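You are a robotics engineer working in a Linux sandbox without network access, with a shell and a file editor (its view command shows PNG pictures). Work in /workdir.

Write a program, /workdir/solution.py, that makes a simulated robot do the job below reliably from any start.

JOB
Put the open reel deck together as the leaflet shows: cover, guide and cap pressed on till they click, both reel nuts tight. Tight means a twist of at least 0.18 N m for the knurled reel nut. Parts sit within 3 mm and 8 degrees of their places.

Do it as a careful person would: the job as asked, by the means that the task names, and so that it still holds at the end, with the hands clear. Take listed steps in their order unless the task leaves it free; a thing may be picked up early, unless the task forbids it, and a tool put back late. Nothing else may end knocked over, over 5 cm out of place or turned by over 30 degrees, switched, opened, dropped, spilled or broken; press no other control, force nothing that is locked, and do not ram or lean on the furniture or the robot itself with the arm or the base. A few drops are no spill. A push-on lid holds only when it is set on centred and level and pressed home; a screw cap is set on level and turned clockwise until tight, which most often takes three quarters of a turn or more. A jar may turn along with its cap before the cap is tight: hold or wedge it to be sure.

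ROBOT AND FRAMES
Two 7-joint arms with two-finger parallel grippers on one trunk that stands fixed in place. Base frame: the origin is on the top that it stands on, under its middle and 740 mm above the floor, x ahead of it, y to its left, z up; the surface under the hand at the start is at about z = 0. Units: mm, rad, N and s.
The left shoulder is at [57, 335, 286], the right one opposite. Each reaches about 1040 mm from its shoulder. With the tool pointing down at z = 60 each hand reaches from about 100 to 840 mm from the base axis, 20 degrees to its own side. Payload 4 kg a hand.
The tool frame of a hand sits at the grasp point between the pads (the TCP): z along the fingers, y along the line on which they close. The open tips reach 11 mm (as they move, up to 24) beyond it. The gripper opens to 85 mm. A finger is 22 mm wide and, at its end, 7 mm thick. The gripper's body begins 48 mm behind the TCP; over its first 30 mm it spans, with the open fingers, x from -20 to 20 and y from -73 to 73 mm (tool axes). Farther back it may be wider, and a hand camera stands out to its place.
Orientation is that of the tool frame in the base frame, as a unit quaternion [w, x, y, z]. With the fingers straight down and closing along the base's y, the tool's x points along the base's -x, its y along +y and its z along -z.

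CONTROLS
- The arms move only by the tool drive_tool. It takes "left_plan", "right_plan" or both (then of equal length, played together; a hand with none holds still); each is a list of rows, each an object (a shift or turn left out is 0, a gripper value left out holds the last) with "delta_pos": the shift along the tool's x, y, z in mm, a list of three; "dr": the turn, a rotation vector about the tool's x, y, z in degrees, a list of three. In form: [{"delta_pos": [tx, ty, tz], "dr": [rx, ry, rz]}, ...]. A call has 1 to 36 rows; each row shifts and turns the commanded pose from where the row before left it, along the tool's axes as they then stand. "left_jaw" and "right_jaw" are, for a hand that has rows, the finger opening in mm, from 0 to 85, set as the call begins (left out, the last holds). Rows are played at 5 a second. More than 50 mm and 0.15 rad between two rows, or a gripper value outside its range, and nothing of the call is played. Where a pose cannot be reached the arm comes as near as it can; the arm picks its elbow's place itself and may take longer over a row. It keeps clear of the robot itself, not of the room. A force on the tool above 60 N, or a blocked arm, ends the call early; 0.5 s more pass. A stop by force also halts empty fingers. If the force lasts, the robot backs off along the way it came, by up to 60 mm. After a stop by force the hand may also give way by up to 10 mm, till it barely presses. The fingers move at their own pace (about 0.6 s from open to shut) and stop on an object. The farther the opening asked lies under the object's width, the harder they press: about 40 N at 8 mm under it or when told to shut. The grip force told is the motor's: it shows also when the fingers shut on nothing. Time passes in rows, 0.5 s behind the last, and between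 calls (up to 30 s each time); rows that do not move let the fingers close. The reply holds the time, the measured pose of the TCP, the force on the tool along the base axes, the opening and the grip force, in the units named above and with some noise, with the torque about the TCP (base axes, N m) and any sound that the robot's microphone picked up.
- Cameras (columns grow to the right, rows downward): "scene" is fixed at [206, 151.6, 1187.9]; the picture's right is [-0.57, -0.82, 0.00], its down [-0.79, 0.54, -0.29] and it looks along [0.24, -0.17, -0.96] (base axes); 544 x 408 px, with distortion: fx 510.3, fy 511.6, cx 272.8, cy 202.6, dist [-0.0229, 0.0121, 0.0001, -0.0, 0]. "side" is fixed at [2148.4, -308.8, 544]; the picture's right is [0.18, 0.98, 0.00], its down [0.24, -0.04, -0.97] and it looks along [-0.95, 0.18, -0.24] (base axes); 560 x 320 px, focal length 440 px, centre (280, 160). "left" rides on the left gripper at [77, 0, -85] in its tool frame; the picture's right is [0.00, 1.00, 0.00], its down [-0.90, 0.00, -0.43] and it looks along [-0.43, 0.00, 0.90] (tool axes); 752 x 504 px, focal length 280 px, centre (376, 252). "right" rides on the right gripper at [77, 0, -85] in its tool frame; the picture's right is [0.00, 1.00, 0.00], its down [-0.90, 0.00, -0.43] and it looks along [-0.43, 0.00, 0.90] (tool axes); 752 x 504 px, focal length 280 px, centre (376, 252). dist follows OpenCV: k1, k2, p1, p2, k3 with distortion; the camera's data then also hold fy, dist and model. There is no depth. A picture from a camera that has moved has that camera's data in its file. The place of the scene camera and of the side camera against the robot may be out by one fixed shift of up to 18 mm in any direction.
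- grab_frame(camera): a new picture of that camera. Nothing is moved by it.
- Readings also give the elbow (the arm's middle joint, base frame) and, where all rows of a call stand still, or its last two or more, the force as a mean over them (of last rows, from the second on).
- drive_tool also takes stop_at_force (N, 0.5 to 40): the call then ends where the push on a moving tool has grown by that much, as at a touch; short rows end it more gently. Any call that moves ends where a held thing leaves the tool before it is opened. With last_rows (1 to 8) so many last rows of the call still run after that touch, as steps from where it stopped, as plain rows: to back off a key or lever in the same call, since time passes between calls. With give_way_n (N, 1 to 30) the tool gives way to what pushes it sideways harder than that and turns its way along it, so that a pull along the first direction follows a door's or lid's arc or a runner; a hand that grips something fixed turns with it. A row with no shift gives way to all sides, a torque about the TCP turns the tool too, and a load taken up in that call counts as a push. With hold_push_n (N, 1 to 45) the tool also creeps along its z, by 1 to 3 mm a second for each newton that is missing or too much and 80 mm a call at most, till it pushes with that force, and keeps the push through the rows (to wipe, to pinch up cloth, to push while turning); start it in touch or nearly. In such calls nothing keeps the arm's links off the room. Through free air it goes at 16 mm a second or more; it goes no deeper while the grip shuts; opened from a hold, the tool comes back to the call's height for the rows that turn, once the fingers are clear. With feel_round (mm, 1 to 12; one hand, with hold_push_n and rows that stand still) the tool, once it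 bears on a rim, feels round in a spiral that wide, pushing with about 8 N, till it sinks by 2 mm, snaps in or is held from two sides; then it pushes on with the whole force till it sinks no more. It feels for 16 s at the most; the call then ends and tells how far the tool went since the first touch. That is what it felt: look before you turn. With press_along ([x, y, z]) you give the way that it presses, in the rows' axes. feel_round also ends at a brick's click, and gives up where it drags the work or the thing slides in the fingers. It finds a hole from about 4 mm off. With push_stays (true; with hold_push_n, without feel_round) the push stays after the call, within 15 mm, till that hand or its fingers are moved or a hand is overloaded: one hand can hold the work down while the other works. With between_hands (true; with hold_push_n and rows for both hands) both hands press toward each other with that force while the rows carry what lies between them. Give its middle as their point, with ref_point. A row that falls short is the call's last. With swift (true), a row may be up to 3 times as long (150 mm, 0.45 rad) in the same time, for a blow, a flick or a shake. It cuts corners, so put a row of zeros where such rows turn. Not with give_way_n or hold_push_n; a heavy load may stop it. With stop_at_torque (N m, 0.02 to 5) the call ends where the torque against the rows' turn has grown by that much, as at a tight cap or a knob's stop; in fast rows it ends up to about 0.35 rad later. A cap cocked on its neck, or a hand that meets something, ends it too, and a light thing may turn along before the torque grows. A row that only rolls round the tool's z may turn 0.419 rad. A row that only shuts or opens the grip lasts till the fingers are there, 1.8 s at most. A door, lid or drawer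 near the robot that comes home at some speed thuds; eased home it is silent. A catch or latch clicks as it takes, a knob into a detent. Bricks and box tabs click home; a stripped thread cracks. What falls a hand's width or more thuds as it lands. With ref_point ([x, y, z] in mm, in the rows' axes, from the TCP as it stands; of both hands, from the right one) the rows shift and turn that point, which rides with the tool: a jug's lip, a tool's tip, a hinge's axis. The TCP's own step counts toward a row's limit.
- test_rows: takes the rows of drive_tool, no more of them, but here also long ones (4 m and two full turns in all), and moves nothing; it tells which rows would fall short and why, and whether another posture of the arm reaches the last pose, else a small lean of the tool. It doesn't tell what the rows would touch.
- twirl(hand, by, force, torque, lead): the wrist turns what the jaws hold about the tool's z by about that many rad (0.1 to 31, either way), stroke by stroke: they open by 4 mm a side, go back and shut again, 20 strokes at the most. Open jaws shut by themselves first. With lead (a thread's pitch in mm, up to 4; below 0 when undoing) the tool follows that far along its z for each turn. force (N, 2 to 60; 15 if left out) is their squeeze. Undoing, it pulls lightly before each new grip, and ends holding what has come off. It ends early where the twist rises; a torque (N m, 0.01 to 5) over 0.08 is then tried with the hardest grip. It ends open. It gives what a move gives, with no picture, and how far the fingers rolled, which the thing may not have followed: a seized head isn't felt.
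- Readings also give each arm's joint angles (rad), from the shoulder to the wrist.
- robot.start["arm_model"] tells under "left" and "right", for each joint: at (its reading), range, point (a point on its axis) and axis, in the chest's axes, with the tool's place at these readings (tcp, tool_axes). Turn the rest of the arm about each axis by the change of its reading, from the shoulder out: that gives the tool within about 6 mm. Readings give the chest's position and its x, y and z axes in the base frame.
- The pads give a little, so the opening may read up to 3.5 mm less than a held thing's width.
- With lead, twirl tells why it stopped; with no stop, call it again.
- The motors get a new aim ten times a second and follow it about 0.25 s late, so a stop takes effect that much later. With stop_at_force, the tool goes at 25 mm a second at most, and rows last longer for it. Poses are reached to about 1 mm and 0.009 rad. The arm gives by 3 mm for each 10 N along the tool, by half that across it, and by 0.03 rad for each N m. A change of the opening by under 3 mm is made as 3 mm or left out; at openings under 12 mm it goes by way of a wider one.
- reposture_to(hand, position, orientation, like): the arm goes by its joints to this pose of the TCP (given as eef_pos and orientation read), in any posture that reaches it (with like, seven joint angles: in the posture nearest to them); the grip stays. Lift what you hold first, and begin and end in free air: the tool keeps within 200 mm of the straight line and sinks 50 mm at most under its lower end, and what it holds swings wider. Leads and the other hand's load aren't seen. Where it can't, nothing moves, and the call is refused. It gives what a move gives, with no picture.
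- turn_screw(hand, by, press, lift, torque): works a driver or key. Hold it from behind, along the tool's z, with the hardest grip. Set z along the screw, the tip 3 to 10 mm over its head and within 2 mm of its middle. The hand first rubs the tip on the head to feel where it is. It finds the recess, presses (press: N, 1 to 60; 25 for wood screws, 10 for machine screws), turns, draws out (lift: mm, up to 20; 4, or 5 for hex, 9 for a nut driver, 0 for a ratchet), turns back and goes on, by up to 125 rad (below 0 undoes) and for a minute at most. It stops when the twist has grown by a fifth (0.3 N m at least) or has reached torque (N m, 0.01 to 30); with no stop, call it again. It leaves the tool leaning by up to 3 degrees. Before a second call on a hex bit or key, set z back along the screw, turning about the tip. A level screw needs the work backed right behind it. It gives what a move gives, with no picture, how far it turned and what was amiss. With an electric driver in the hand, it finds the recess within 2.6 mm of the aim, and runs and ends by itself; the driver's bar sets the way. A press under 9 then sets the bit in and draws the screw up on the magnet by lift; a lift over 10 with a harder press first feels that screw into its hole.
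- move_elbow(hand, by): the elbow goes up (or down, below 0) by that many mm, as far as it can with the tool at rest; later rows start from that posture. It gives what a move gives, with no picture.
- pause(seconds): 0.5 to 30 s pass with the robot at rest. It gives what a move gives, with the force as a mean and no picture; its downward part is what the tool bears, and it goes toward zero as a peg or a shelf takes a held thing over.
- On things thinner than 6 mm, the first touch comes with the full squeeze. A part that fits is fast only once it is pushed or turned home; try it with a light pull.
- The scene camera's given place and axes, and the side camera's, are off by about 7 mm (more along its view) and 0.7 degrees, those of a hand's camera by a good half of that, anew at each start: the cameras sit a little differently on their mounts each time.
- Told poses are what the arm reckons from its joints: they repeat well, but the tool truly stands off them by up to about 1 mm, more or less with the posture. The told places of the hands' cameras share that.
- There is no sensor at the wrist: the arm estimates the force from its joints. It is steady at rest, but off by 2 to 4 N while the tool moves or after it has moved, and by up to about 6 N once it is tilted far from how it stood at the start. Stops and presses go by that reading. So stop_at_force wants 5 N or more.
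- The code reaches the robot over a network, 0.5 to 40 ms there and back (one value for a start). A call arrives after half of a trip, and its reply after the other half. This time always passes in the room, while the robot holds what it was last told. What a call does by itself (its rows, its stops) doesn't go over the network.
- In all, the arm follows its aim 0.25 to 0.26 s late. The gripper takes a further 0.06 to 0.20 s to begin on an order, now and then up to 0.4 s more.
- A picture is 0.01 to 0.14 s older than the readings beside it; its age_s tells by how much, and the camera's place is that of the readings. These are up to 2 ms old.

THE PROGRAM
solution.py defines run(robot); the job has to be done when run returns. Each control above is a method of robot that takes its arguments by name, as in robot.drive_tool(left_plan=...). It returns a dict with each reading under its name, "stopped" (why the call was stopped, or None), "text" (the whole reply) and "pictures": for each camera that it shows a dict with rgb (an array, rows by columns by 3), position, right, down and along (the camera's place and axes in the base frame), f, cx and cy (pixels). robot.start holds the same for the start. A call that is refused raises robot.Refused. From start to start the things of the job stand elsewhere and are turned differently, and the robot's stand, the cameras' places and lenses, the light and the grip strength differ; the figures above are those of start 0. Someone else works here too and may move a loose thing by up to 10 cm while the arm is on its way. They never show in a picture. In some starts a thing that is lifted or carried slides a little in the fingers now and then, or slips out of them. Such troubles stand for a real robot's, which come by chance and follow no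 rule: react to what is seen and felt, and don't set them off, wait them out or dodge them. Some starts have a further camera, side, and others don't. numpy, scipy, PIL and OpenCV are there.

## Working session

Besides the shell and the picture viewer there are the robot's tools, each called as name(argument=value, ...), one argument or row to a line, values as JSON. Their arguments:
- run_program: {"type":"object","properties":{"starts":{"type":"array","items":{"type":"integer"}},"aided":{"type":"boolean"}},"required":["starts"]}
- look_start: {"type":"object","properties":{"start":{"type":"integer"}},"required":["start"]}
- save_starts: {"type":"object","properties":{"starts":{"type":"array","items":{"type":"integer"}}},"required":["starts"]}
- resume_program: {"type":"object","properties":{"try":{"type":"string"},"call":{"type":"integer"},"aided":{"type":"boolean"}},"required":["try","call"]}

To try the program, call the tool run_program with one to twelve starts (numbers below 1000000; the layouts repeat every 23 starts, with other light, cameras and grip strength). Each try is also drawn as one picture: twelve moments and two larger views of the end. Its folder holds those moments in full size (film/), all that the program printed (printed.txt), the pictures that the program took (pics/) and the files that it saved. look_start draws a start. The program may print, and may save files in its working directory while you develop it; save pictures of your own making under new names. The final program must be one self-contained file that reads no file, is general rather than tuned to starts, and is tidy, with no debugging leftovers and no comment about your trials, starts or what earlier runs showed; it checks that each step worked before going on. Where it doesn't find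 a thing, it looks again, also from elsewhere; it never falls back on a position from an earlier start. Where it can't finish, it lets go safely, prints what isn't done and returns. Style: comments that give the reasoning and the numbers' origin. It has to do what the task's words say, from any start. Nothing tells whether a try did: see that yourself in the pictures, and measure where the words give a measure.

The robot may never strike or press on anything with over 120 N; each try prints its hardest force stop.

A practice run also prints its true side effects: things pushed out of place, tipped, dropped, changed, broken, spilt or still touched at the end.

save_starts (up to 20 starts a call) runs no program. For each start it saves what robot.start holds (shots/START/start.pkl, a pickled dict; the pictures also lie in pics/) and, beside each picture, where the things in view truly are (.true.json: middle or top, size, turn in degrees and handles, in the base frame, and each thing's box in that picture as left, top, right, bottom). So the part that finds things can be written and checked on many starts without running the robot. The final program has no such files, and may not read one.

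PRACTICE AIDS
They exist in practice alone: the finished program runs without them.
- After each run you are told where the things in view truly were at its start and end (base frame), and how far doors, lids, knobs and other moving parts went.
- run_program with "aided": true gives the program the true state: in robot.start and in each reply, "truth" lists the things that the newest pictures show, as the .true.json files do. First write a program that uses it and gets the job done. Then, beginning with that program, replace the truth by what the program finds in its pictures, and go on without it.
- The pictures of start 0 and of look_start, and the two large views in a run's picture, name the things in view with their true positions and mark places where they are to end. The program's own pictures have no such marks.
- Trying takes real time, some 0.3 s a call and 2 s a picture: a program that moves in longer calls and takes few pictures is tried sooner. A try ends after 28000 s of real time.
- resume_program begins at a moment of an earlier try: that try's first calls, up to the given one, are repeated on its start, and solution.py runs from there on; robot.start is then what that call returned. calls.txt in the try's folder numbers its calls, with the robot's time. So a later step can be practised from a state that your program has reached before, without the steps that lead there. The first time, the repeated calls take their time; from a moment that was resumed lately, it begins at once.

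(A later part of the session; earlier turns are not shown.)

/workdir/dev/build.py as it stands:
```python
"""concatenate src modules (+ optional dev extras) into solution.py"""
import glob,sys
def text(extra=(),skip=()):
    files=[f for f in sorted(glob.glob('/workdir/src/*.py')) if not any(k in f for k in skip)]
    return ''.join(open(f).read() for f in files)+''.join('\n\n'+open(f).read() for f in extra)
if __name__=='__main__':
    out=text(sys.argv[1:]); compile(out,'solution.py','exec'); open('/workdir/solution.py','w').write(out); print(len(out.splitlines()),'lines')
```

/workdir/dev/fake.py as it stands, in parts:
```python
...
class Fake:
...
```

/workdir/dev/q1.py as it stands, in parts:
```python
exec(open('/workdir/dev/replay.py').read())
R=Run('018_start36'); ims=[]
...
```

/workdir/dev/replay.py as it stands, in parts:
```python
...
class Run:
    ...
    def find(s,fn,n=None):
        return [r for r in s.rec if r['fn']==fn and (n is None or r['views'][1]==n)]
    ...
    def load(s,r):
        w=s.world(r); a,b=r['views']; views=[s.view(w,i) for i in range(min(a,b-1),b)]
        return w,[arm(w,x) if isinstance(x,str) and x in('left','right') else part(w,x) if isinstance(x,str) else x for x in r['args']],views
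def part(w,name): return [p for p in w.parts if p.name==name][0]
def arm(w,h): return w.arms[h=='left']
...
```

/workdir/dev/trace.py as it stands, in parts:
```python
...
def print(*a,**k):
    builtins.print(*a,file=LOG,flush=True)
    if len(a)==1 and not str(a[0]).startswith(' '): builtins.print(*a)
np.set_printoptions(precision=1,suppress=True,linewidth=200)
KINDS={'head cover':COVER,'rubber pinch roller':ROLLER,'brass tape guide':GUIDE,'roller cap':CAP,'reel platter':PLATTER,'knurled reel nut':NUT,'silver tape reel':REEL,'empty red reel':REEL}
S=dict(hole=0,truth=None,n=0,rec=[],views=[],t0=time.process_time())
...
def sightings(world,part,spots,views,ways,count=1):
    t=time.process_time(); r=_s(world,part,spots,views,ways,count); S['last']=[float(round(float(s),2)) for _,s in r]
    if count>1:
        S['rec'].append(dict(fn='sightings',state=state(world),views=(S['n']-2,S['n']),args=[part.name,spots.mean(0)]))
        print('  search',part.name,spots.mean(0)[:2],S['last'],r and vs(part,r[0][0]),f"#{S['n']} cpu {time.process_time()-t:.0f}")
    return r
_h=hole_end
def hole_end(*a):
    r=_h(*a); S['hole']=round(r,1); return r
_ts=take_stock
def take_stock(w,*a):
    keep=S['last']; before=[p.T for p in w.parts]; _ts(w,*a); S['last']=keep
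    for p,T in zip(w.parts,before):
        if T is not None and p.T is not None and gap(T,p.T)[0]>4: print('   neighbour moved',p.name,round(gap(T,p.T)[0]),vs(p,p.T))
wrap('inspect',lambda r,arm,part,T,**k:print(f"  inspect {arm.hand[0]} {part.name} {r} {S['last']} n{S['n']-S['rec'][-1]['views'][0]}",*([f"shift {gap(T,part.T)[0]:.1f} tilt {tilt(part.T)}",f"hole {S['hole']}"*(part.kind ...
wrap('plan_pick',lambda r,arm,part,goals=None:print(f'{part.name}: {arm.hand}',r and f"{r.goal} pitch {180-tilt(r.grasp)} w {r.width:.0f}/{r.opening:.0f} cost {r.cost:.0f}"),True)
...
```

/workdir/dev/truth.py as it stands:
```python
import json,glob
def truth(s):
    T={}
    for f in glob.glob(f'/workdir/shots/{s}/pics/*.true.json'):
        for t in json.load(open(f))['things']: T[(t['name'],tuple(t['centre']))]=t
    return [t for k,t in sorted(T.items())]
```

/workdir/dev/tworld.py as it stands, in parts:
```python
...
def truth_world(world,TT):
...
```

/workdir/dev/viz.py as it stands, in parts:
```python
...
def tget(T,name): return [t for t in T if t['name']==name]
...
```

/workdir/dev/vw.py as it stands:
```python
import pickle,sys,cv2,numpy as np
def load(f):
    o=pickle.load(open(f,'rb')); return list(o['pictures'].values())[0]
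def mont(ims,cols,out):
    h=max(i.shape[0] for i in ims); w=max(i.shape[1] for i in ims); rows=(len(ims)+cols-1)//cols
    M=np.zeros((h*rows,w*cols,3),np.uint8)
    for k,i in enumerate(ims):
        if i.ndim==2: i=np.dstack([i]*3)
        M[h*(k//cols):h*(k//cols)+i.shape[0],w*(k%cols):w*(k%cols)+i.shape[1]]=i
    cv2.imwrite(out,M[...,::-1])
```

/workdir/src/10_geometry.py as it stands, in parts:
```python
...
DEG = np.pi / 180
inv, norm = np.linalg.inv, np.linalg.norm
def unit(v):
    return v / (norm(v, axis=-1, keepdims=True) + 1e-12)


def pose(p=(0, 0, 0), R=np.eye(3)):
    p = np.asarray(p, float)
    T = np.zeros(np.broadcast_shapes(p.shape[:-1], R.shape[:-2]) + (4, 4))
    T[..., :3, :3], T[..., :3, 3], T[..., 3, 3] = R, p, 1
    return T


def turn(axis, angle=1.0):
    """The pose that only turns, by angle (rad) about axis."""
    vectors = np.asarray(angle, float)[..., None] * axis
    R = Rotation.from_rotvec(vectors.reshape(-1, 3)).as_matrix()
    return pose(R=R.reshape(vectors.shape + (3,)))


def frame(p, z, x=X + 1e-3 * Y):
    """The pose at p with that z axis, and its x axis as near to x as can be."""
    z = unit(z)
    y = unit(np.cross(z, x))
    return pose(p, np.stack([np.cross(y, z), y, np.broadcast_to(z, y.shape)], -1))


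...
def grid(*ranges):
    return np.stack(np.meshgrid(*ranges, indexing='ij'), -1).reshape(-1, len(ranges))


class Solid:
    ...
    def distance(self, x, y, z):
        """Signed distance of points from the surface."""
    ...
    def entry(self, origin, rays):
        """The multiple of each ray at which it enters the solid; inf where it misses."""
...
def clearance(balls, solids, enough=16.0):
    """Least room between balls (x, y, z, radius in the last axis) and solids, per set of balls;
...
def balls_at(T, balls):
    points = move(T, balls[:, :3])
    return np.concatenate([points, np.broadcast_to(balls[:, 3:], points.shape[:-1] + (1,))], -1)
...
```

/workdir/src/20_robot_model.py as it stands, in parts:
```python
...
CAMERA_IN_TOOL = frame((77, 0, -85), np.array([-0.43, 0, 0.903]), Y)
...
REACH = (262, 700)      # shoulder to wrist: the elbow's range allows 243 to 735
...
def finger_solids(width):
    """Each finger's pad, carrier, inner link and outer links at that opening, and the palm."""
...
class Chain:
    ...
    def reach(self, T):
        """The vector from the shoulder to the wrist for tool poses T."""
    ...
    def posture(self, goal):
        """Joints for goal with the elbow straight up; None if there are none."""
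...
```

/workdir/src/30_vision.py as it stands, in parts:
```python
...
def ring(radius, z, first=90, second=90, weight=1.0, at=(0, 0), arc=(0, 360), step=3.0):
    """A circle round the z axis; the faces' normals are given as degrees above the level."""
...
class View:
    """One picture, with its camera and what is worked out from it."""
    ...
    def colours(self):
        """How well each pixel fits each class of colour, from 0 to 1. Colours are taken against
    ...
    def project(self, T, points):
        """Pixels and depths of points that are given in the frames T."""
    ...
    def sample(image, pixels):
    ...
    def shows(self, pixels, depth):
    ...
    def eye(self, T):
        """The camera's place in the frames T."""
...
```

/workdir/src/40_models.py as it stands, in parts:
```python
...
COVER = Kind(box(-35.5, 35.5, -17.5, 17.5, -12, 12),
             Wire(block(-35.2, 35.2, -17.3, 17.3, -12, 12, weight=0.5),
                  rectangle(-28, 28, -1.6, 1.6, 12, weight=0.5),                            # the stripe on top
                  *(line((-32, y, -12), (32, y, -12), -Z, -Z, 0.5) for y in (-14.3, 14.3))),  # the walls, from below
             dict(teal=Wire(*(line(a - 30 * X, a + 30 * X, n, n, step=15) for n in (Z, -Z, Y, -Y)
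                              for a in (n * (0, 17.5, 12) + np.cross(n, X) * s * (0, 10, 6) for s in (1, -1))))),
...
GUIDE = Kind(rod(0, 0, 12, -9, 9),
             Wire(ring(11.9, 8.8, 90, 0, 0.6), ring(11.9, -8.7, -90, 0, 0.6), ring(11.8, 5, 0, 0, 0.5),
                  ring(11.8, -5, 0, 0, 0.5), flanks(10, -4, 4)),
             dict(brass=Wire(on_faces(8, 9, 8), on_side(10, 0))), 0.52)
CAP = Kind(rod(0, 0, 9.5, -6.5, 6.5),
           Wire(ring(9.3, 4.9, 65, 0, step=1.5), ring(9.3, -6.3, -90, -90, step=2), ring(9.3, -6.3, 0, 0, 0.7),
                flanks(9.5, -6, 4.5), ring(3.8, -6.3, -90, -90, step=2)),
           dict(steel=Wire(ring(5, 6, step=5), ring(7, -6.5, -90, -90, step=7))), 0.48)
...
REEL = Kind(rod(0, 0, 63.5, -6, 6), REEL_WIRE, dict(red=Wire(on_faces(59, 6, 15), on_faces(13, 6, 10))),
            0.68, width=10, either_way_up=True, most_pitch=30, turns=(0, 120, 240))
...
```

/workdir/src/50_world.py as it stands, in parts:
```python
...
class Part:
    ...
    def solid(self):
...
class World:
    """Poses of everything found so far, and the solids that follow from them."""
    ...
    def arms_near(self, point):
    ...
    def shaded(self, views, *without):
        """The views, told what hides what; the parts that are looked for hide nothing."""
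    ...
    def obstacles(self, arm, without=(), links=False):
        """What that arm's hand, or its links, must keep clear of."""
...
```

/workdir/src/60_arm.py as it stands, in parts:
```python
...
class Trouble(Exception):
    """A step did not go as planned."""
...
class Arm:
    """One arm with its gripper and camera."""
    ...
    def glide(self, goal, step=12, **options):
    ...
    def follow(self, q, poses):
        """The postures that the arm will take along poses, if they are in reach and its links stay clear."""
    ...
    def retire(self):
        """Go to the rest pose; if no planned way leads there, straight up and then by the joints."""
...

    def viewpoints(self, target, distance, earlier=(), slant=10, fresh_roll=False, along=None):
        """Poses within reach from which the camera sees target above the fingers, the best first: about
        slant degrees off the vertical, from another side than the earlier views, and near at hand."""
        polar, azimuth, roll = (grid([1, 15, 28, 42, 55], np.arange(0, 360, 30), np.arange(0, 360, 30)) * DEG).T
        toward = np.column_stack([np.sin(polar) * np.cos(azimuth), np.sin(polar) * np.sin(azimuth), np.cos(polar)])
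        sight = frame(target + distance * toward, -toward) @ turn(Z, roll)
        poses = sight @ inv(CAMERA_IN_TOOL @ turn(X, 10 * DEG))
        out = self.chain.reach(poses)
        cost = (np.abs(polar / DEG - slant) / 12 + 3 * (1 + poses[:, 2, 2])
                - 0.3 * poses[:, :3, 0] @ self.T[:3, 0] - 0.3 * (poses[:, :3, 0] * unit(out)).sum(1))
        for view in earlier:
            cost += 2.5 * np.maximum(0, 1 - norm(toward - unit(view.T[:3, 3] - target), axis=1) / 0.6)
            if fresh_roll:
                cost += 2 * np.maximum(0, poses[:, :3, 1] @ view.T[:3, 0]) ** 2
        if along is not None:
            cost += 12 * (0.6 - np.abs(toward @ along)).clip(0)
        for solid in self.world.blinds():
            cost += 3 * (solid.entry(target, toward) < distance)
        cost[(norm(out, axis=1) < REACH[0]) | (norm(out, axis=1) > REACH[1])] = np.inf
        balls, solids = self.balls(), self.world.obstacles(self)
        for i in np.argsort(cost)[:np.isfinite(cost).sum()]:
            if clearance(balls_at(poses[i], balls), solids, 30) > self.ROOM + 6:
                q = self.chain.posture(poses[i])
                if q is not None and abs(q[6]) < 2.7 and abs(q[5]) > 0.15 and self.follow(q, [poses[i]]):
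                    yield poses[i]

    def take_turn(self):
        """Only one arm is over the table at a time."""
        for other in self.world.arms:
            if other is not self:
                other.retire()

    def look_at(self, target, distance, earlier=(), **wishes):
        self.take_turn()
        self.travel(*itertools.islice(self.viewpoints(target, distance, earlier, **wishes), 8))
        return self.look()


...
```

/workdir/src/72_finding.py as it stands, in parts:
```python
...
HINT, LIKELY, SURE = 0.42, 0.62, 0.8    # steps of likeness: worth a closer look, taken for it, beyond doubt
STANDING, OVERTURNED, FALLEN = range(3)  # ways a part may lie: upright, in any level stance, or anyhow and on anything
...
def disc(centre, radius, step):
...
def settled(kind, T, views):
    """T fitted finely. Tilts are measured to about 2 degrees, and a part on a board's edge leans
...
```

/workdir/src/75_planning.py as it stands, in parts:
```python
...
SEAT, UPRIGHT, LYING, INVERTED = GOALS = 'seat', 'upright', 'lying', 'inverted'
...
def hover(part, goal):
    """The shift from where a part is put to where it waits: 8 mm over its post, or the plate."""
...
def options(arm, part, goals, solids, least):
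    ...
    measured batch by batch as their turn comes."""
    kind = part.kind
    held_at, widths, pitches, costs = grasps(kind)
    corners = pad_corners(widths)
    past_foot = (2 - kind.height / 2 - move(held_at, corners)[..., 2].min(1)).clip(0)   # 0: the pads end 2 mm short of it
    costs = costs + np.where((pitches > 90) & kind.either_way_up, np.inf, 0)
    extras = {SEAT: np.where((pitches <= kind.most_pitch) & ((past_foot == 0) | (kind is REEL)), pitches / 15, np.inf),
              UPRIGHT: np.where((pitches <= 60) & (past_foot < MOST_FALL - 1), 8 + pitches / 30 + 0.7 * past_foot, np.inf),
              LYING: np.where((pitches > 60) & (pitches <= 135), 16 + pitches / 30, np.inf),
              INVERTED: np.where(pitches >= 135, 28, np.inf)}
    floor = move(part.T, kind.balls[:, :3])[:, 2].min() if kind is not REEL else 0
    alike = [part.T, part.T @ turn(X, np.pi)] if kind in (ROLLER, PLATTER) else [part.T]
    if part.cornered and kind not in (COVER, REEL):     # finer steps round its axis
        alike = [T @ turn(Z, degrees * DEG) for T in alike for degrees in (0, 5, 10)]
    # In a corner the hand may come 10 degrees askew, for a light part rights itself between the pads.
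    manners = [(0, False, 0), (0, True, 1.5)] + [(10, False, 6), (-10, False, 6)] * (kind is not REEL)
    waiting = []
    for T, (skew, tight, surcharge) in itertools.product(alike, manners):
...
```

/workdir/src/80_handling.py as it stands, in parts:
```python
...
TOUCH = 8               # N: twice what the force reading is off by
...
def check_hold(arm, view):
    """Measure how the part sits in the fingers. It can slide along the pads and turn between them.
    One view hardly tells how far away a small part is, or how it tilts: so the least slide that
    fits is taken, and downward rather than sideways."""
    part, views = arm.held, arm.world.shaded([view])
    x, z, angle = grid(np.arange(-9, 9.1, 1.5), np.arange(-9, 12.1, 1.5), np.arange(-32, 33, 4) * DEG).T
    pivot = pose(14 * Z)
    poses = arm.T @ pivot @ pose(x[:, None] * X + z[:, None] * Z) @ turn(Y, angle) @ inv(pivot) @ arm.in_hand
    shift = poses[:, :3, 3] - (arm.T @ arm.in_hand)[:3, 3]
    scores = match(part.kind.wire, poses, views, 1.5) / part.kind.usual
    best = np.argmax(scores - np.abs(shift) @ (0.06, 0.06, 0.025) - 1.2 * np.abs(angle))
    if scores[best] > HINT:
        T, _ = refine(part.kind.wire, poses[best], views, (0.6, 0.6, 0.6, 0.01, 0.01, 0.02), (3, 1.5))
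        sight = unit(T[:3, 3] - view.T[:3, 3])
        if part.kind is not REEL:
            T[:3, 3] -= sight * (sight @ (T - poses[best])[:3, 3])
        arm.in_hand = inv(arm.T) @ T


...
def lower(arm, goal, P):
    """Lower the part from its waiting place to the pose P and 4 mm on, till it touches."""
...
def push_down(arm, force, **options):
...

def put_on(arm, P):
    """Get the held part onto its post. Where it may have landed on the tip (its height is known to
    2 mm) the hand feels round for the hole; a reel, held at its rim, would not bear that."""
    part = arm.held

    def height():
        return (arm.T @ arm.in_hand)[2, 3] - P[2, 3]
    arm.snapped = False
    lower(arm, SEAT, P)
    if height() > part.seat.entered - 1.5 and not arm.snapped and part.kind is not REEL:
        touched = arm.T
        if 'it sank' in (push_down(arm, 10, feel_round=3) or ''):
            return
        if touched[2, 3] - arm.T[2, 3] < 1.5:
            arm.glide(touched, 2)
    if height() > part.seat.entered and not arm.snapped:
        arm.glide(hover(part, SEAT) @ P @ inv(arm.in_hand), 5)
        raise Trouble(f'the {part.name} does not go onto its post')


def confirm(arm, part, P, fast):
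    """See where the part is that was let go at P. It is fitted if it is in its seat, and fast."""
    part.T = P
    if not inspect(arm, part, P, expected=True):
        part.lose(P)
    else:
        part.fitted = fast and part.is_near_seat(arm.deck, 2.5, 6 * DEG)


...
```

View /workdir/v/a.png

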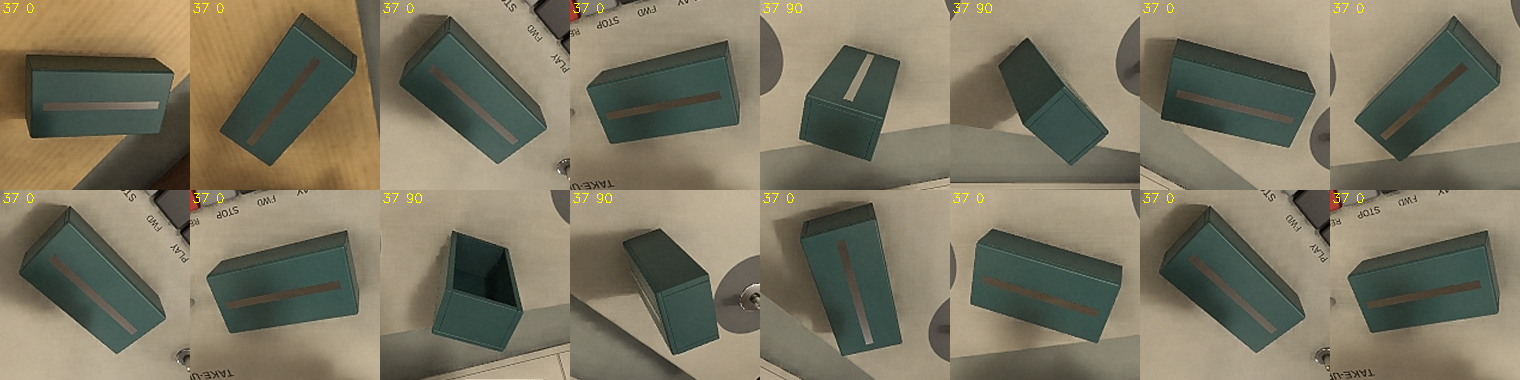

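```bash
cd /workdir && python3 - <<'E'
import re
def sub(f,a,b):
    s=open(f).read(); assert s.count(a)==1,(f,a,s.count(a)); open(f,'w').write(s.replace(a,b))
f='src/72_finding.py'
s=open(f).read()
i=s.index('def hole_end'); j=s.index('def take_stock')
s=s[:i]+'''def open_end(kind, T, views):
    """Cover, guide and cap are open at one end only. Below 0 if the pictures show that at the lower
    end of T, above 0 if at the upper, and 0 if they show no end. A hole is at most 0.4 times as
    bright as the face round it, the middle of a closed end at least 0.7 times; the cover's closed
    end is known by its stripe, which is not teal."""
    if kind is COVER:
        middle, face = (grid(np.arange(-24, 25, 2.0), ys, [0]) for ys in ([0], [-7, 7]))
    else:
        middle, face = disc(np.zeros(3), 3.5, 0.7), ring(6.5, 0, step=1.5)[:, :3]
    votes = 0
    for view, end in itertools.product(views, (-1, 1)):
        centre = end * kind.height / 2 * Z
        pixels, depth = view.project(T, centre + np.vstack([middle, face]))
        if end * unit(view.eye(T) - centre)[2] < 0.38 or view.shows(pixels, depth).mean() < 0.85:
            continue
        if kind is COVER:
            inner, outer = np.split(view.sample(view.colours()['teal'], pixels) / 255, [len(middle)])
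            votes += end * (0.7 - 2 * (outer.mean() - inner.mean()))
        else:
            inner, outer = np.split(view.sample(view.rgb, pixels).mean(1) + 1, [len(middle)])
            votes += end * np.log(0.56 * np.percentile(outer, 15) / np.percentile(inner, 15))
    return votes


def inspect(arm, part, T, expected=False):
    """Measure the part, which should be near T, from close by: from two sides, or up to four while
    there is doubt. Returns whether it is there; just where it is expected, a hint of it will do."""
    world, kind, views, origin = arm.world, part.kind, [], T[:3, 3]
    one_ended = kind in (COVER, GUIDE, CAP)
    for count in range(1, 5):
        doubted_end = T[:3, 2] if count > 2 and one_ended else None
        views.append(arm.look_at(T[:3, 3], 230 if kind is REEL else 175, views, slant=30, along=doubted_end))
        if count == 1:
            continue
        found, score = (sightings(world, part, disc(T[:3, 3], 14, 2), views, FALLEN) + [(None, 0)])[0]
        if score < HINT:
            if count == 2 and T is part.T:      # it was known to be here, so it gets a third look
                continue
            return False
        T = settled(kind, found, views)
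        end = open_end(kind, T, views) if one_ended else -1
        if score > SURE and abs(end) > 0.3:
            break
    if score < LIKELY and not (expected and norm(T[:3, 3] - origin) < 2):
        return False
    upside_down = end > 0 or (T[2, 2] < -0.1 and (kind.either_way_up or end == 0))
    part.T, part.seen_by = T @ turn(X, np.pi * upside_down), arm
    take_stock(world, part, views)
    return True


'''+s[j:]
open(f,'w').write(s)
sub('src/75_planning.py',"16 + pitches / 30","22 + pitches / 30")
sub('src/75_planning.py',"pitches >= 135, 28,","pitches >= 135, 36,")
f='src/60_arm.py'
s=open(f).read()
i=s.index('    def viewpoints'); j=s.index('    def take_turn')
s=s[:i]+'''    def viewpoints(self, target, distance, earlier=(), slant=10, fresh_roll=False, along=None):
        """Poses within reach from which the camera sees target above the fingers, the best first:
        with nothing in between, hardly farther than distance, about slant degrees off the vertical,
        from another side than the earlier views, and near at hand."""
        polar, azimuth, roll, farther = grid(np.array([1, 15, 28, 42, 55]) * DEG, *[np.arange(0, 360, 30) * DEG] * 2,
                                             [0, 45, 100]).T
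        toward = np.column_stack([np.sin(polar) * np.cos(azimuth), np.sin(polar) * np.sin(azimuth), np.cos(polar)])
        eyes = target + (distance + farther)[:, None] * toward
        poses = frame(eyes, -toward) @ turn(Z, roll) @ inv(CAMERA_IN_TOOL @ turn(X, 10 * DEG))
        out = self.chain.reach(poses)
        cost = (np.abs(polar / DEG - slant) / 12 + 3 * (1 + poses[:, 2, 2]) + farther / 25
                - 0.3 * poses[:, :3, 0] @ self.T[:3, 0] - 0.3 * (poses[:, :3, 0] * unit(out)).sum(1))
        for view in earlier:
            cost += 2.5 * np.maximum(0, 1 - norm(toward - unit(view.T[:3, 3] - target), axis=1) / 0.6)
            if fresh_roll:
                cost += 2 * np.maximum(0, poses[:, :3, 1] @ view.T[:3, 0]) ** 2
        if along is not None:
            cost += 12 * (0.6 - np.abs(toward @ along)).clip(0)
        blinds = [solid for solid in self.world.blinds() if solid.distance(*target) > 0]
        for point in target + grid([-7, 7], [-7, 7], [0]):
            cost += 2.5 * np.any([solid.entry(point, eyes - point) < 1 for solid in blinds], 0)
        cost[(norm(out, axis=1) < REACH[0]) | (norm(out, axis=1) > REACH[1])] = np.inf
        balls, solids = self.balls(), self.world.obstacles(self)
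        for i in np.argsort(cost)[:np.isfinite(cost).sum()]:
            if clearance(balls_at(poses[i], balls), solids, 30) > self.ROOM + 6:
                q = self.chain.posture(poses[i])
                if q is not None and abs(q[6]) < 2.7 and abs(q[5]) > 0.15 and self.follow(q, [poses[i]]):
                    yield poses[i]

'''+s[j:]
open(f,'w').write(s)
s=open('dev/trace.py').read().replace('hole_end','open_end').replace("(CAP,GUIDE))","(CAP,GUIDE,COVER))"); open('dev/trace.py','w').write(s)
E
cat > dev/q2.py <<'E'
exec(open('/workdir/dev/replay.py').read())
for name in sorted(glob.glob('runs/01[678]_*')):
    R=Run(name.split('/')[1]); out=[]
    for r in R.find('inspect'):
        if r['args'][1]!='head cover': continue
        w,a,views=R.load(r); p=a[1]; w.shaded(views,p)
        t=[t for t in views[-1].truth if t['name']=='head cover']
        if not t: continue
        t=t[0]
        found=sightings(w,p,disc(a[2][:3,3],14,2),views,FALLEN)
        if not found: continue
        T=settled(COVER,found[0][0],views)
        out.append(f"{t['tilt']}/{np.degrees(np.arccos(T[2,2])):.0f}: "+' '.join(f'{open_end(COVER,T,[v]):.1f}' for v in views))
    print(name,' | '.join(out))
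E
python3 dev/q2.py; cat dev/fake.py dev/tworld.py
```

```text
runs/016_start11 0/0: -1.3 -0.1 | 0/0: -1.3 -1.3
runs/016_start5 12/10: -1.3 -1.2 | 0/0: -1.2 -1.3
runs/017_start21 0/0: 0.0 -1.3 | 90/90: 0.0 -0.7 | 90/90: -0.8 0.0 | 0/nan: -1.3 -1.3 | 6/0: -0.9 -1.2 | 0/0: -1.3 -1.3
runs/017_start9 14/14: -0.7 -1.2 | 0/0: -1.3 -1.3 | 0/0: -1.3 -1.3
runs/018_start23 0/0: -1.3 -0.1 | 0/0: -1.3 -1.3
runs/018_start24 14/13: -1.3 -1.3 | 0/0: -1.3 -1.3
runs/018_start29 0/0: -1.3 -0.4 | 0/0: -1.2 -1.3
runs/018_start30 0/0: -1.3 -0.8 | 0/0: -1.3 -1.3
runs/018_start33 11/11: -0.7 -1.1 | 0/0: -1.3 -1.3 | 0/0: -1.2 -1.3
runs/018_start35 0/0: -1.3 0.0 | 0/0: -1.3 -1.3
runs/018_start36 0/0: -1.3 -0.2 | 0/0: -1.3 -1.3
runs/018_start37 0/0: -1.3 -1.3 | 0/180: 1.3 1.3 | 90/90: -1.1 0.0 | 0/0: -1.3 -1.3 | 0/180: 1.3 1.3 | 90/90: -0.7 0.0 | 0/0: -1.2 -1.3 | 0/0: -1.3 -1.3
"""kinematic stand-in for the robot"""
class Fake:
    class Refused(Exception): pass
    def __init__(s,n):
        s.start=pickle.load(open(f'/workdir/shots/{n}/start.pkl','rb')); s.K={h:Chain(s.start,h) for h in ('left','right')}
        s.q={h:np.array(s.start[h+'_joint angles']) for h in s.K}; s.w={h:85. for h in s.K}; s.n=0; s.rows=0; s.hold={h:0 for h in s.K}
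        s.cmd={h:s.K[h].forward(s.q[h])[0] for h in s.K}; s.rep=0; s.start=s.out(); s.maxq3=0
    def out(s):
        o=dict(s.start); o['stopped']=None; s.n+=1
        for h in s.K:
            T=s.K[h].forward(s.q[h])[0]; x,y,z,w=Rotation.from_matrix(T[:3,:3]).as_quat()
            o[h+'_eef_pos']=T[:3,3]; o[h+'_orientation']=[w,x,y,z]; o[h+'_joint angles']=s.q[h]; o[h+'_width']=max(s.w[h],s.hold[h])
        return o
    def drive_tool(s,**k):
        for h in s.K:
            if h+'_jaw' in k: s.w[h]=k[h+'_jaw']
            assert len(k.get(h+'_plan',[]))<=36
            for r in k.get(h+'_plan',[]):
                d=np.array(r.get('delta_pos',[0,0,0])); a=np.array(r.get('dr',[0,0,0]))*DEG; s.rows+=1
                assert norm(d)<=50 and norm(a)<=0.15,(d,a)
                s.cmd[h]=s.cmd[h]@pose(d)@turn(a); q=s.K[h].solve(s.cmd[h],s.q[h])
                if q is None: print('   fake: row falls short',h,s.cmd[h][:3,3],s.q[h])
                else: s.q[h]=q; s.maxq3=max(s.maxq3,abs(swivel(s.K[h],q)))
        return s.out()
    def reposture_to(s,hand,position,orientation,like=None):
        s.q[hand]=np.array(like); s.cmd[hand]=s.K[hand].forward(s.q[hand])[0]; s.rep+=1; return s.out()
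def swivel(C,q):
    _,P,_=C.forward(q); a=unit(P[5]-P[1]); e=P[3]-P[1]; side=unit(np.cross(Z,a)); return np.degrees(np.arctan2(e@side,e@np.cross(a,side)))
def tilted_pose(t,boards):
    """full pose from a truth record; the tilt's direction from the nearest board edge"""
    T=pose(t['centre'])@turn(Z,t.get('yaw',0)*DEG); a=t.get('tilt',0)*DEG
    if a<0.03: return T
    if a>3: return T@turn(X,np.pi)
    B=min(boards,key=lambda B:norm(B[:2,3]-T[:2,3])); l=place(inv(B),*t['centre'])
    out=B[:3,0]*np.sign(l[0]) if abs(l[0])-95>abs(l[1])-155 else B[:3,1]*np.sign(l[1])
    return nudge(T,np.r_[0,0,0,np.cross(Z,out)*a])
def truth_world(world,TT):
    d=[t for t in TT if t['name']=='open reel deck'][0]; D=pose((*d['centre'][:2],68))@turn(Z,d['yaw']*DEG)@pose((0,-1.5,0))
    world.boards=[]
    for n,a in (('silver tape reel',20),('empty red reel',-20)):
        t=[t for t in TT if t['name']==n][0]; world.boards.append(pose((*t['centre'][:2],0))@turn(Z,(t['yaw']+a)*DEG)@pose((0,-75,0)))
    world.parts=[Part(*s) for s in STEPS]
    for p in world.parts:
        c=[t for t in TT if KINDS.get(t['name']) is p.kind]
        if p.kind is REEL: c=[t for t in c if p.name.split()[0] in t['name']]
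        c.sort(key=lambda t:place(inv(D),*t['centre'])[0]*p.seat.T[0,3])
        p.T=tilted_pose(c[-1],world.boards) if c else None
    return D/workdir/dev/q2.py:13: RuntimeWarning: invalid value encountered in arccos
  out.append(f"{t['tilt']}/{np.degrees(np.arccos(T[2,2])):.0f}: "+' '.join(f'{open_end(COVER,T,[v]):.1f}' for v in views))
```

```bash
cd /workdir && cat > dev/q2.py <<'E'
exec(open('/workdir/dev/replay.py').read())
def ridge(T,view,end):
    centre=end*12*Z
    pixels,depth=view.project(T,centre+grid(np.arange(-24,25,2.0),[-6,0,6],[0]))
    if end * unit(view.eye(T) - centre)[2] < 0.38 or view.shows(pixels, depth).mean() < 0.85: return None
    red=view.sample(view.rgb,pixels)[:,0].reshape(-1,3)+1.
    return np.median(np.log(red[:,1]/red[:,::2].max(1)))
for name in sorted(glob.glob('runs/01[678]_*')):
    R=Run(name.split('/')[1]); out=[]
    for r in R.find('inspect'):
        if r['args'][1]!='head cover': continue
        w,a,views=R.load(r); p=a[1]; w.shaded(views,p)
        t=[t for t in views[-1].truth if t['name']=='head cover']
        if not t: continue
        t=t[0]
        found=sightings(w,p,disc(a[2][:3,3],14,2),views,FALLEN)
        if not found: continue
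        T=settled(COVER,found[0][0],views)
        out.append(f"{t['tilt']}: "+' '.join(f'{"+-"[e<0]}[{x:.2f}]' for v in views for e in (1,-1) for x in [ridge(T,v,e)] if x is not None))
    print(name[5:],' | '.join(out))
E
python3 dev/q2.py
```

```text
016_start11 0: +[0.40] +[0.65] | 0: +[0.31] +[0.35]
016_start5 12: +[0.73] +[0.16] | 0: +[0.47] +[0.33]
017_start21 0: +[0.27] | 90: +[0.91] | 90: +[0.90] | 0: +[0.37] +[0.39] | 6: +[0.33] +[0.43] | 0: +[0.39] +[0.33]
017_start9 14: +[0.71] +[0.75] | 0: +[0.30] +[0.41] | 0: +[0.28] +[0.55]
018_start23 0: +[0.43] +[0.72] | 0: +[0.41] +[0.35]
018_start24 14: +[0.66] +[0.72] | 0: +[0.44] +[0.41]
018_start29 0: +[0.31] +[0.69] | 0: +[0.52] +[0.35]
018_start30 0: +[0.28] +[0.75] | 0: +[0.31] +[0.52]
018_start33 11: +[1.10] +[0.69] | 0: +[0.39] +[0.39] | 0: +[0.40] +[0.34]
018_start35 0: +[0.34] | 0: +[0.28] +[0.33]
018_start36 0: +[0.28] +[0.58] | 0: +[0.45] +[0.45]
018_start37 0: +[0.42] +[0.30] | 0: -[0.35] -[0.28] | 90: +[0.84] | 0: +[0.39] +[0.28] | 0: -[0.37] -[0.31] | 90: -[-0.03] | 0: +[0.41] +[0.33] | 0: +[0.35] +[0.31]
```

```bash
cd /workdir && python3 - <<'E'
def sub(f,a,b):
    s=open(f).read(); assert s.count(a)==1,(f,a,s.count(a)); open(f,'w').write(s.replace(a,b))
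sub('src/72_finding.py',"votes += end * (0.7 - 2 * (outer.mean() - inner.mean()))","votes += end * (0.6 - 3 * (outer.mean() - inner.mean()))")
sub('src/72_finding.py',"end is known by its stripe, which is not teal.","end is known by its stripe, which is less teal than the rest by 0.4 or more.")
s=open('dev/fake.py').read()
s=s.replace("o=dict(s.start); o['stopped']=None;","o=dict(s.start); o['stopped']=None; o['text']='';")
open('dev/fake.py','w').write(s)
E
cat > dev/q3.py <<'E'
"""viewpoint choice for every part of every layout: visible share, distance, route"""
exec(open('/workdir/dev/viz.py').read()); exec(open('/workdir/dev/fake.py').read()); exec(open('/workdir/dev/tworld.py').read())
ALL=pickle.load(open('dev/alltruth.pkl','rb'))
def look(self):
    C=self.T@CAMERA_IN_TOOL
    return View(dict(f=280,cx=376,cy=252,rgb=np.zeros((504,752,3),np.uint8),position=C[:3,3],along=C[:3,2],right=C[:3,0]),self.lens,finger_solids(self.width))
Arm.look=look
for s in map(int,sys.argv[1:]):
    r=Fake(s); TT=ALL[s]; t0=time.time()
    world=World(); world.arms=[Arm(r,h,world) for h in ('right','left')]
    for arm in world.arms: arm.retire()
    world.deck=truth_world(world,TT); L=tget(TT,'reel deck leaflet')
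    world.leaflet=pose((*L[0]['centre'][:2],0))@turn(Z,L[0]['yaw']*DEG) if L else world.deck@pose((0,330,-68))
    for a in world.arms: a.deck=world.deck
    out=[]
    for p in world.parts:
        if p.T is None: out.append(p.name+' ?'); continue
        arm=world.arms_near(p.T[:3,3])[0]
        for where in ('at','seat'):
            views=[]; txt=''; bad=False
            for k in range(2):
                try: views.append(arm.look_at(p.T[:3,3],230 if p.kind is REEL else 175,views,slant=30))
                except Trouble as e: txt+=f' [{e}]'; bad=True; continue
                v=world.shaded(views[-1:],p)[0]; sh=v.shows(*v.project(p.T,p.kind.balls[:,:3])).mean(); d=norm(v.T[:3,3]-p.T[:3,3])
                txt+=f' {sh:.2f}@{d:.0f}'; bad|=sh<0.85 or d>(231 if p.kind is REEL else 176)
            if bad: out.append(f'{p.name} {where} {arm.hand[0]}{txt}')
            p.T=world.deck@p.seat.T
    print(s,' | '.join(out),f'[{time.time()-t0:.0f}s rep {r.rep}]',flush=True)
E
python3 dev/q3.py 0 1 2 3 4 5 6 7 8 9 10 11 > /tmp/a.txt 2>&1 & python3 dev/q3.py 12 13 14 15 16 17 18 19 20 21 22 > /tmp/b.txt 2>&1; wait; cat /tmp/a.txt /tmp/b.txt
```

```text
0 supply platter at r 0.89@175 0.74@175 [6s rep 4]
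1 take-up platter at l 0.81@175 0.96@175 [6s rep 2]
2  [6s rep 4]
3  [6s rep 1]
4  [7s rep 2]
5  [6s rep 4]
6  [6s rep 5]
7  [6s rep 2]
8 head cover at l 0.97@175 0.74@175 [6s rep 3]
9  [6s rep 3]
10 supply platter at r 0.69@175 0.99@175 [7s rep 3]
11  [6s rep 3]
12 head cover at l 0.86@175 0.64@175 [6s rep 4]
13 supply platter at r 0.70@220 0.83@220 [7s rep 3]
14  [6s rep 4]
15 head cover at l 0.68@175 0.91@175 [6s rep 4]
16  [7s rep 2]
17 roller cap ? | supply platter at r 1.00@175 0.80@175 [6s rep 2]
18 supply platter at r 0.70@175 1.00@175 [6s rep 3]
19 supply platter at r 0.68@175 0.96@175 [6s rep 2]
20 supply platter at r 0.83@175 1.00@175 | take-up platter at l 1.00@175 0.80@175 [6s rep 4]
21  [6s rep 2]
22  [7s rep 5]
```

```bash
cd /workdir && grep -n -A14 "silver reel: " runs/018_start29/log.txt | cut -c1-170 | head -40; echo; grep -h -B3 "lower seat" runs/01[5678]*/log.txt | grep -A3 "reel:" | grep -E "hold|lower" | cut -c1-120 | paste - - | awk '{$1="";print}' | cut -c1-200
```

```text
57:silver reel: right seat pitch 0 w 10/17 cost 0
58-  hold w 7.9 d [-0.   0.3 -1.8] r [ 0.1 -0.   0.3] true-est [-0.   0.1 -1.4] tilt 1 t666 #69
59-  deck d [ 0.5 -0.5]
60-  lower seat [ 0.5  0.  11.5] F [-3.5 -1.3  1.2] touch
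61-the silver reel does not go onto its post; trying again
62-  hold w 7.9 d [-0.1  0.1 -0.3] r [-0.3 -0.3  0. ] true-est [ 0.7 -0.1 -1.1] tilt 0 t678 #70
63-  deck d [ 0.3 -0.4]
64-  lower seat [-0.  -0.1 10.9] F [-4.  -1.3  0.6] touch
65-the silver reel does not go onto its post; trying again
66-  hold w 7.9 d [-0.1  0.3  0.1] r [-0.   0.  -0.4] true-est [ 0.1  1.  -1.7] tilt 1 t690 #71
67-  deck d [ 0.4 -0.2]
68-  lower seat [-0.1 -0.1  1.2] F [-1.8 -1.8 -1.3] touch
69-  inspect r silver reel True [1.04] n2 shift 0.9 tilt 0  true-est [ 0.1  1.  -0.4] tilt 0 t709 #73
70-  inspect l red reel True [1.04] n2 shift 0.8 tilt 0  true-est [ 0.7 -0.3  0.5] tilt 0 t726 #75
71-red reel: left seat pitch 0 w 10/17 cost 0

 w 8.4 d [0.2 0.3 0. ] r [-0. 0.4 0.6] true-est [-0.1 -0.1 -0.6] tilt 1 t567 #61 lower seat [ 0.2 0.2 -0.4] F [ 0.1 -2.3 1.4] touch
 w 8.1 d [ 0.1 0.1 -2.6] r [-0.1 0. -0. ] true-est [-0.9 0.7 -0.3] tilt 0 t622 #67 lower seat [ 0.5 -0.6 0.1] F [1.5 2.7 5.9]
 w 8.5 d [ 0.1 -0.1 0.1] r [ 0.1 -0. 0.2] true-est [ 0.3 0.3 -0.2] tilt 0 t663 #72 lower seat [ 0.1 -0.1 -0.7] F [1.2 1.7 2.1] touch
 w 7.9 d [ 0.4 0.1 -0.3] r [-0.3 0.2 -0.6] true-est [-0.7 -0. 0.3] tilt 1 t1266 #131 lower seat [ 0.2 0.7 -0.7] F [ 1.7 -0.6 6.1]
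 w 8.4 d [ 0. 0.2 -2.1] r [ 0.2 -0.3 -0.2] true-est [ 0.4 -0.3 0.1] tilt 0 t1371 #142 lower seat [ 0. 0.2 -0.6] F [-2.2 0.3 4.4]
 w 8.1 d [-0.2 -0.1 0.1] r [-0.3 -3.8 0. ] true-est [ 0.3 -0.7 -1.2] tilt 3 t1104 #121 lower seat [0.3 0. 1.7] F [-0.3 -1.3 1.1] touch
 w 8.4 d [-0.1 -0.4 -0. ] r [0.3 0.2 0.1] true-est [0.3 0.8 0.3] tilt 0 t608 #63 lower seat [ 0.2 -0. -0.3] F [-0.8 -2.6 4.5]
 w 8.1 d [ 0.4 0.2 -1.3] r [0.1 0. 0.5] true-est [ 0. 0.9 -0. ] tilt 1 t664 #69 lower seat [ 0.2 -0.5 -0.1] F [-0.3 3. 3. ] touch
 w 8.8 d [-0.1 -0. -0.1] r [-0.5 -0.4 -0.1] true-est [ 1.1 0.5 -0.3] tilt 1 t570 #60 lower seat [-0.1 -0.4 -0.7] F [-1.5 -0.6 2.4] touch
 w 8.0 d [ 0.1 0.2 -1.2] r [ 0.1 0.1 -0.2] true-est [-0.2 -0.9 -1.5] tilt 0 t621 #66 lower seat [-0.1 0.4 0.3] F [-0.7 0.1 2. ] touch
 w 7.9 d [-0. 0.3 -1.8] r [ 0.1 -0. 0.3] true-est [-0. 0.1 -1.4] tilt 1 t666 #69 lower seat [ 0.5 0. 11.5] F [-3.5 -1.3 1.2] touch
 w 7.9 d [-0.1 -0.1 -0.1] r [ 0.2 -0.2 0.4] true-est [-0.3 -0.1 -0.3] tilt 0 t746 #77 lower seat [ 0.1 -0.1 -0.4] F [-1.7 -0.9 4.3]
 w 8.0 d [-0.2 0.2 -0.5] r [-0.1 -0.2 0. ] true-est [ 0.2 -0.3 -0.3] tilt 0 t666 #73 lower seat [ 0.2 0.1 -0.1] F [-1.3 -0.7 6.4]
 w 8.0 d [-0.1 0.3 -0.9] r [ 0. -0.1 0.5] true-est [-0. -0.5 -1. ] tilt 0 t717 #79 lower seat [ 0.1 0.3 -0.2] F [ 1. -0.2 2.6] touch
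 w 8.0 d [-0.2 -0.4 -0.3] r [-0.2 -0.5 -0.1] true-est [-0.8 1.1 -0.2] tilt 0 t1006 #98 lower seat [ 0. 0.9 -0.2] F [-0.9 -0.7 5.5]
 w 8.0 d [ 0.1 0.1 -0.2] r [-0.2 0. -0.1] true-est [-0.5 -0.3 -0.1] tilt 0 t1065 #104 lower seat [ 0.1 0.1 -0.6] F [-4.3 2. 0.1] touch
 w 8.1 d [ 1.3 0.1 -1.4] r [ 0.2 -0.2 0.2] true-est [-1.7 0.8 -0.6] tilt 0 t650 #67 lower seat [ 0.2 0. -0.4] F [0. 0.2 4.2]
 w 8.4 d [1.4 0.1 0.1] r [-0.1 -0.1 0.2] true-est [-0.2 -1. -0.5] tilt 1 t708 #73 lower seat [ 0.8 0.3 -0.3] F [-1.5 -2.3 2.4]
 w 8.1 d [ 0.4 0.3 -0.1] r [-0.3 -0.3 0.1] true-est [-0.3 0.1 -0.4] tilt 1 t1158 #114 lower seat [ 0.2 0.1 -0.7] F [-1. -2.1 5.6]
 w 8.5 d [-0.3 -0.1 -0.3] r [-0.2 -0.3 -0.9] true-est [ 0.1 -0.9 -0.8] tilt 1 t1216 #120 lower seat [ 0.4 -1. -0.3] F [-0.5 0.9 4.4]
```

```bash
cd /workdir && python3 - <<'E'
def sub(f,a,b):
    s=open(f).read(); assert s.count(a)==1,(f,a,s.count(a)); open(f,'w').write(s.replace(a,b))
sub('src/60_arm.py',"earlier, **wishes), 8))","earlier, **wishes), 20))")
f='src/80_handling.py'
sub(f,"""        arm.in_hand = inv(arm.T) @ T
""","""        T[2, 3] = min(T[2, 3], (arm.T @ arm.in_hand)[2, 3] + 1)     # nothing slides upward
        arm.in_hand = inv(arm.T) @ T
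""")
s=open(f).read()
i=s.index('def put_on'); j=s.index('def confirm')
s=s[:i]+'''def feel_for_hole(arm):
    """Rub the held part round on the post that it bears on; returns whether it sank."""
    touched = arm.T
    if 'it sank' in (push_down(arm, 10, feel_round=3) or ''):
        return True
    if touched[2, 3] - arm.T[2, 3] < 1.5:
        arm.glide(touched, 2)
    return False


def put_on(arm, P):
    """Get the held part onto its post, which has two edges to catch on: its tip, and the shoulder
    under its peg or thread. The part's height is known to 2 mm. A reel, held at its rim, would not
    bear being rubbed round, so it is lowered afresh 1 mm to each side."""
    part, sank = arm.held, False

    def is_caught(slack=0):
        return not arm.snapped and (arm.T @ arm.in_hand)[2, 3] - P[2, 3] > part.seat.entered + slack
    arm.snapped = False
    lower(arm, SEAT, P)
    if part.kind is REEL:
        seated = P @ inv(arm.in_hand)
        for side in (X, -X, Y, -Y):
            if is_caught():
                arm.glide(pose(side + (arm.T[2, 3] - seated[2, 3] + 3) * Z) @ seated, 1)
                arm.glide(pose(side - 4 * Z) @ seated, 2, stop_at_force=TOUCH)
    elif is_caught(-1.5):
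        sank = feel_for_hole(arm)
        if sank and is_caught(2):
            feel_for_hole(arm)
    if is_caught(2 * sank):
        arm.glide(hover(part, SEAT) @ P @ inv(arm.in_hand), 5)
        raise Trouble(f'the {part.name} does not go onto its post')


'''+s[j:]
open(f,'w').write(s)
E
python3 dev/build.py dev/trace.py
```

```text
2003 lines
```

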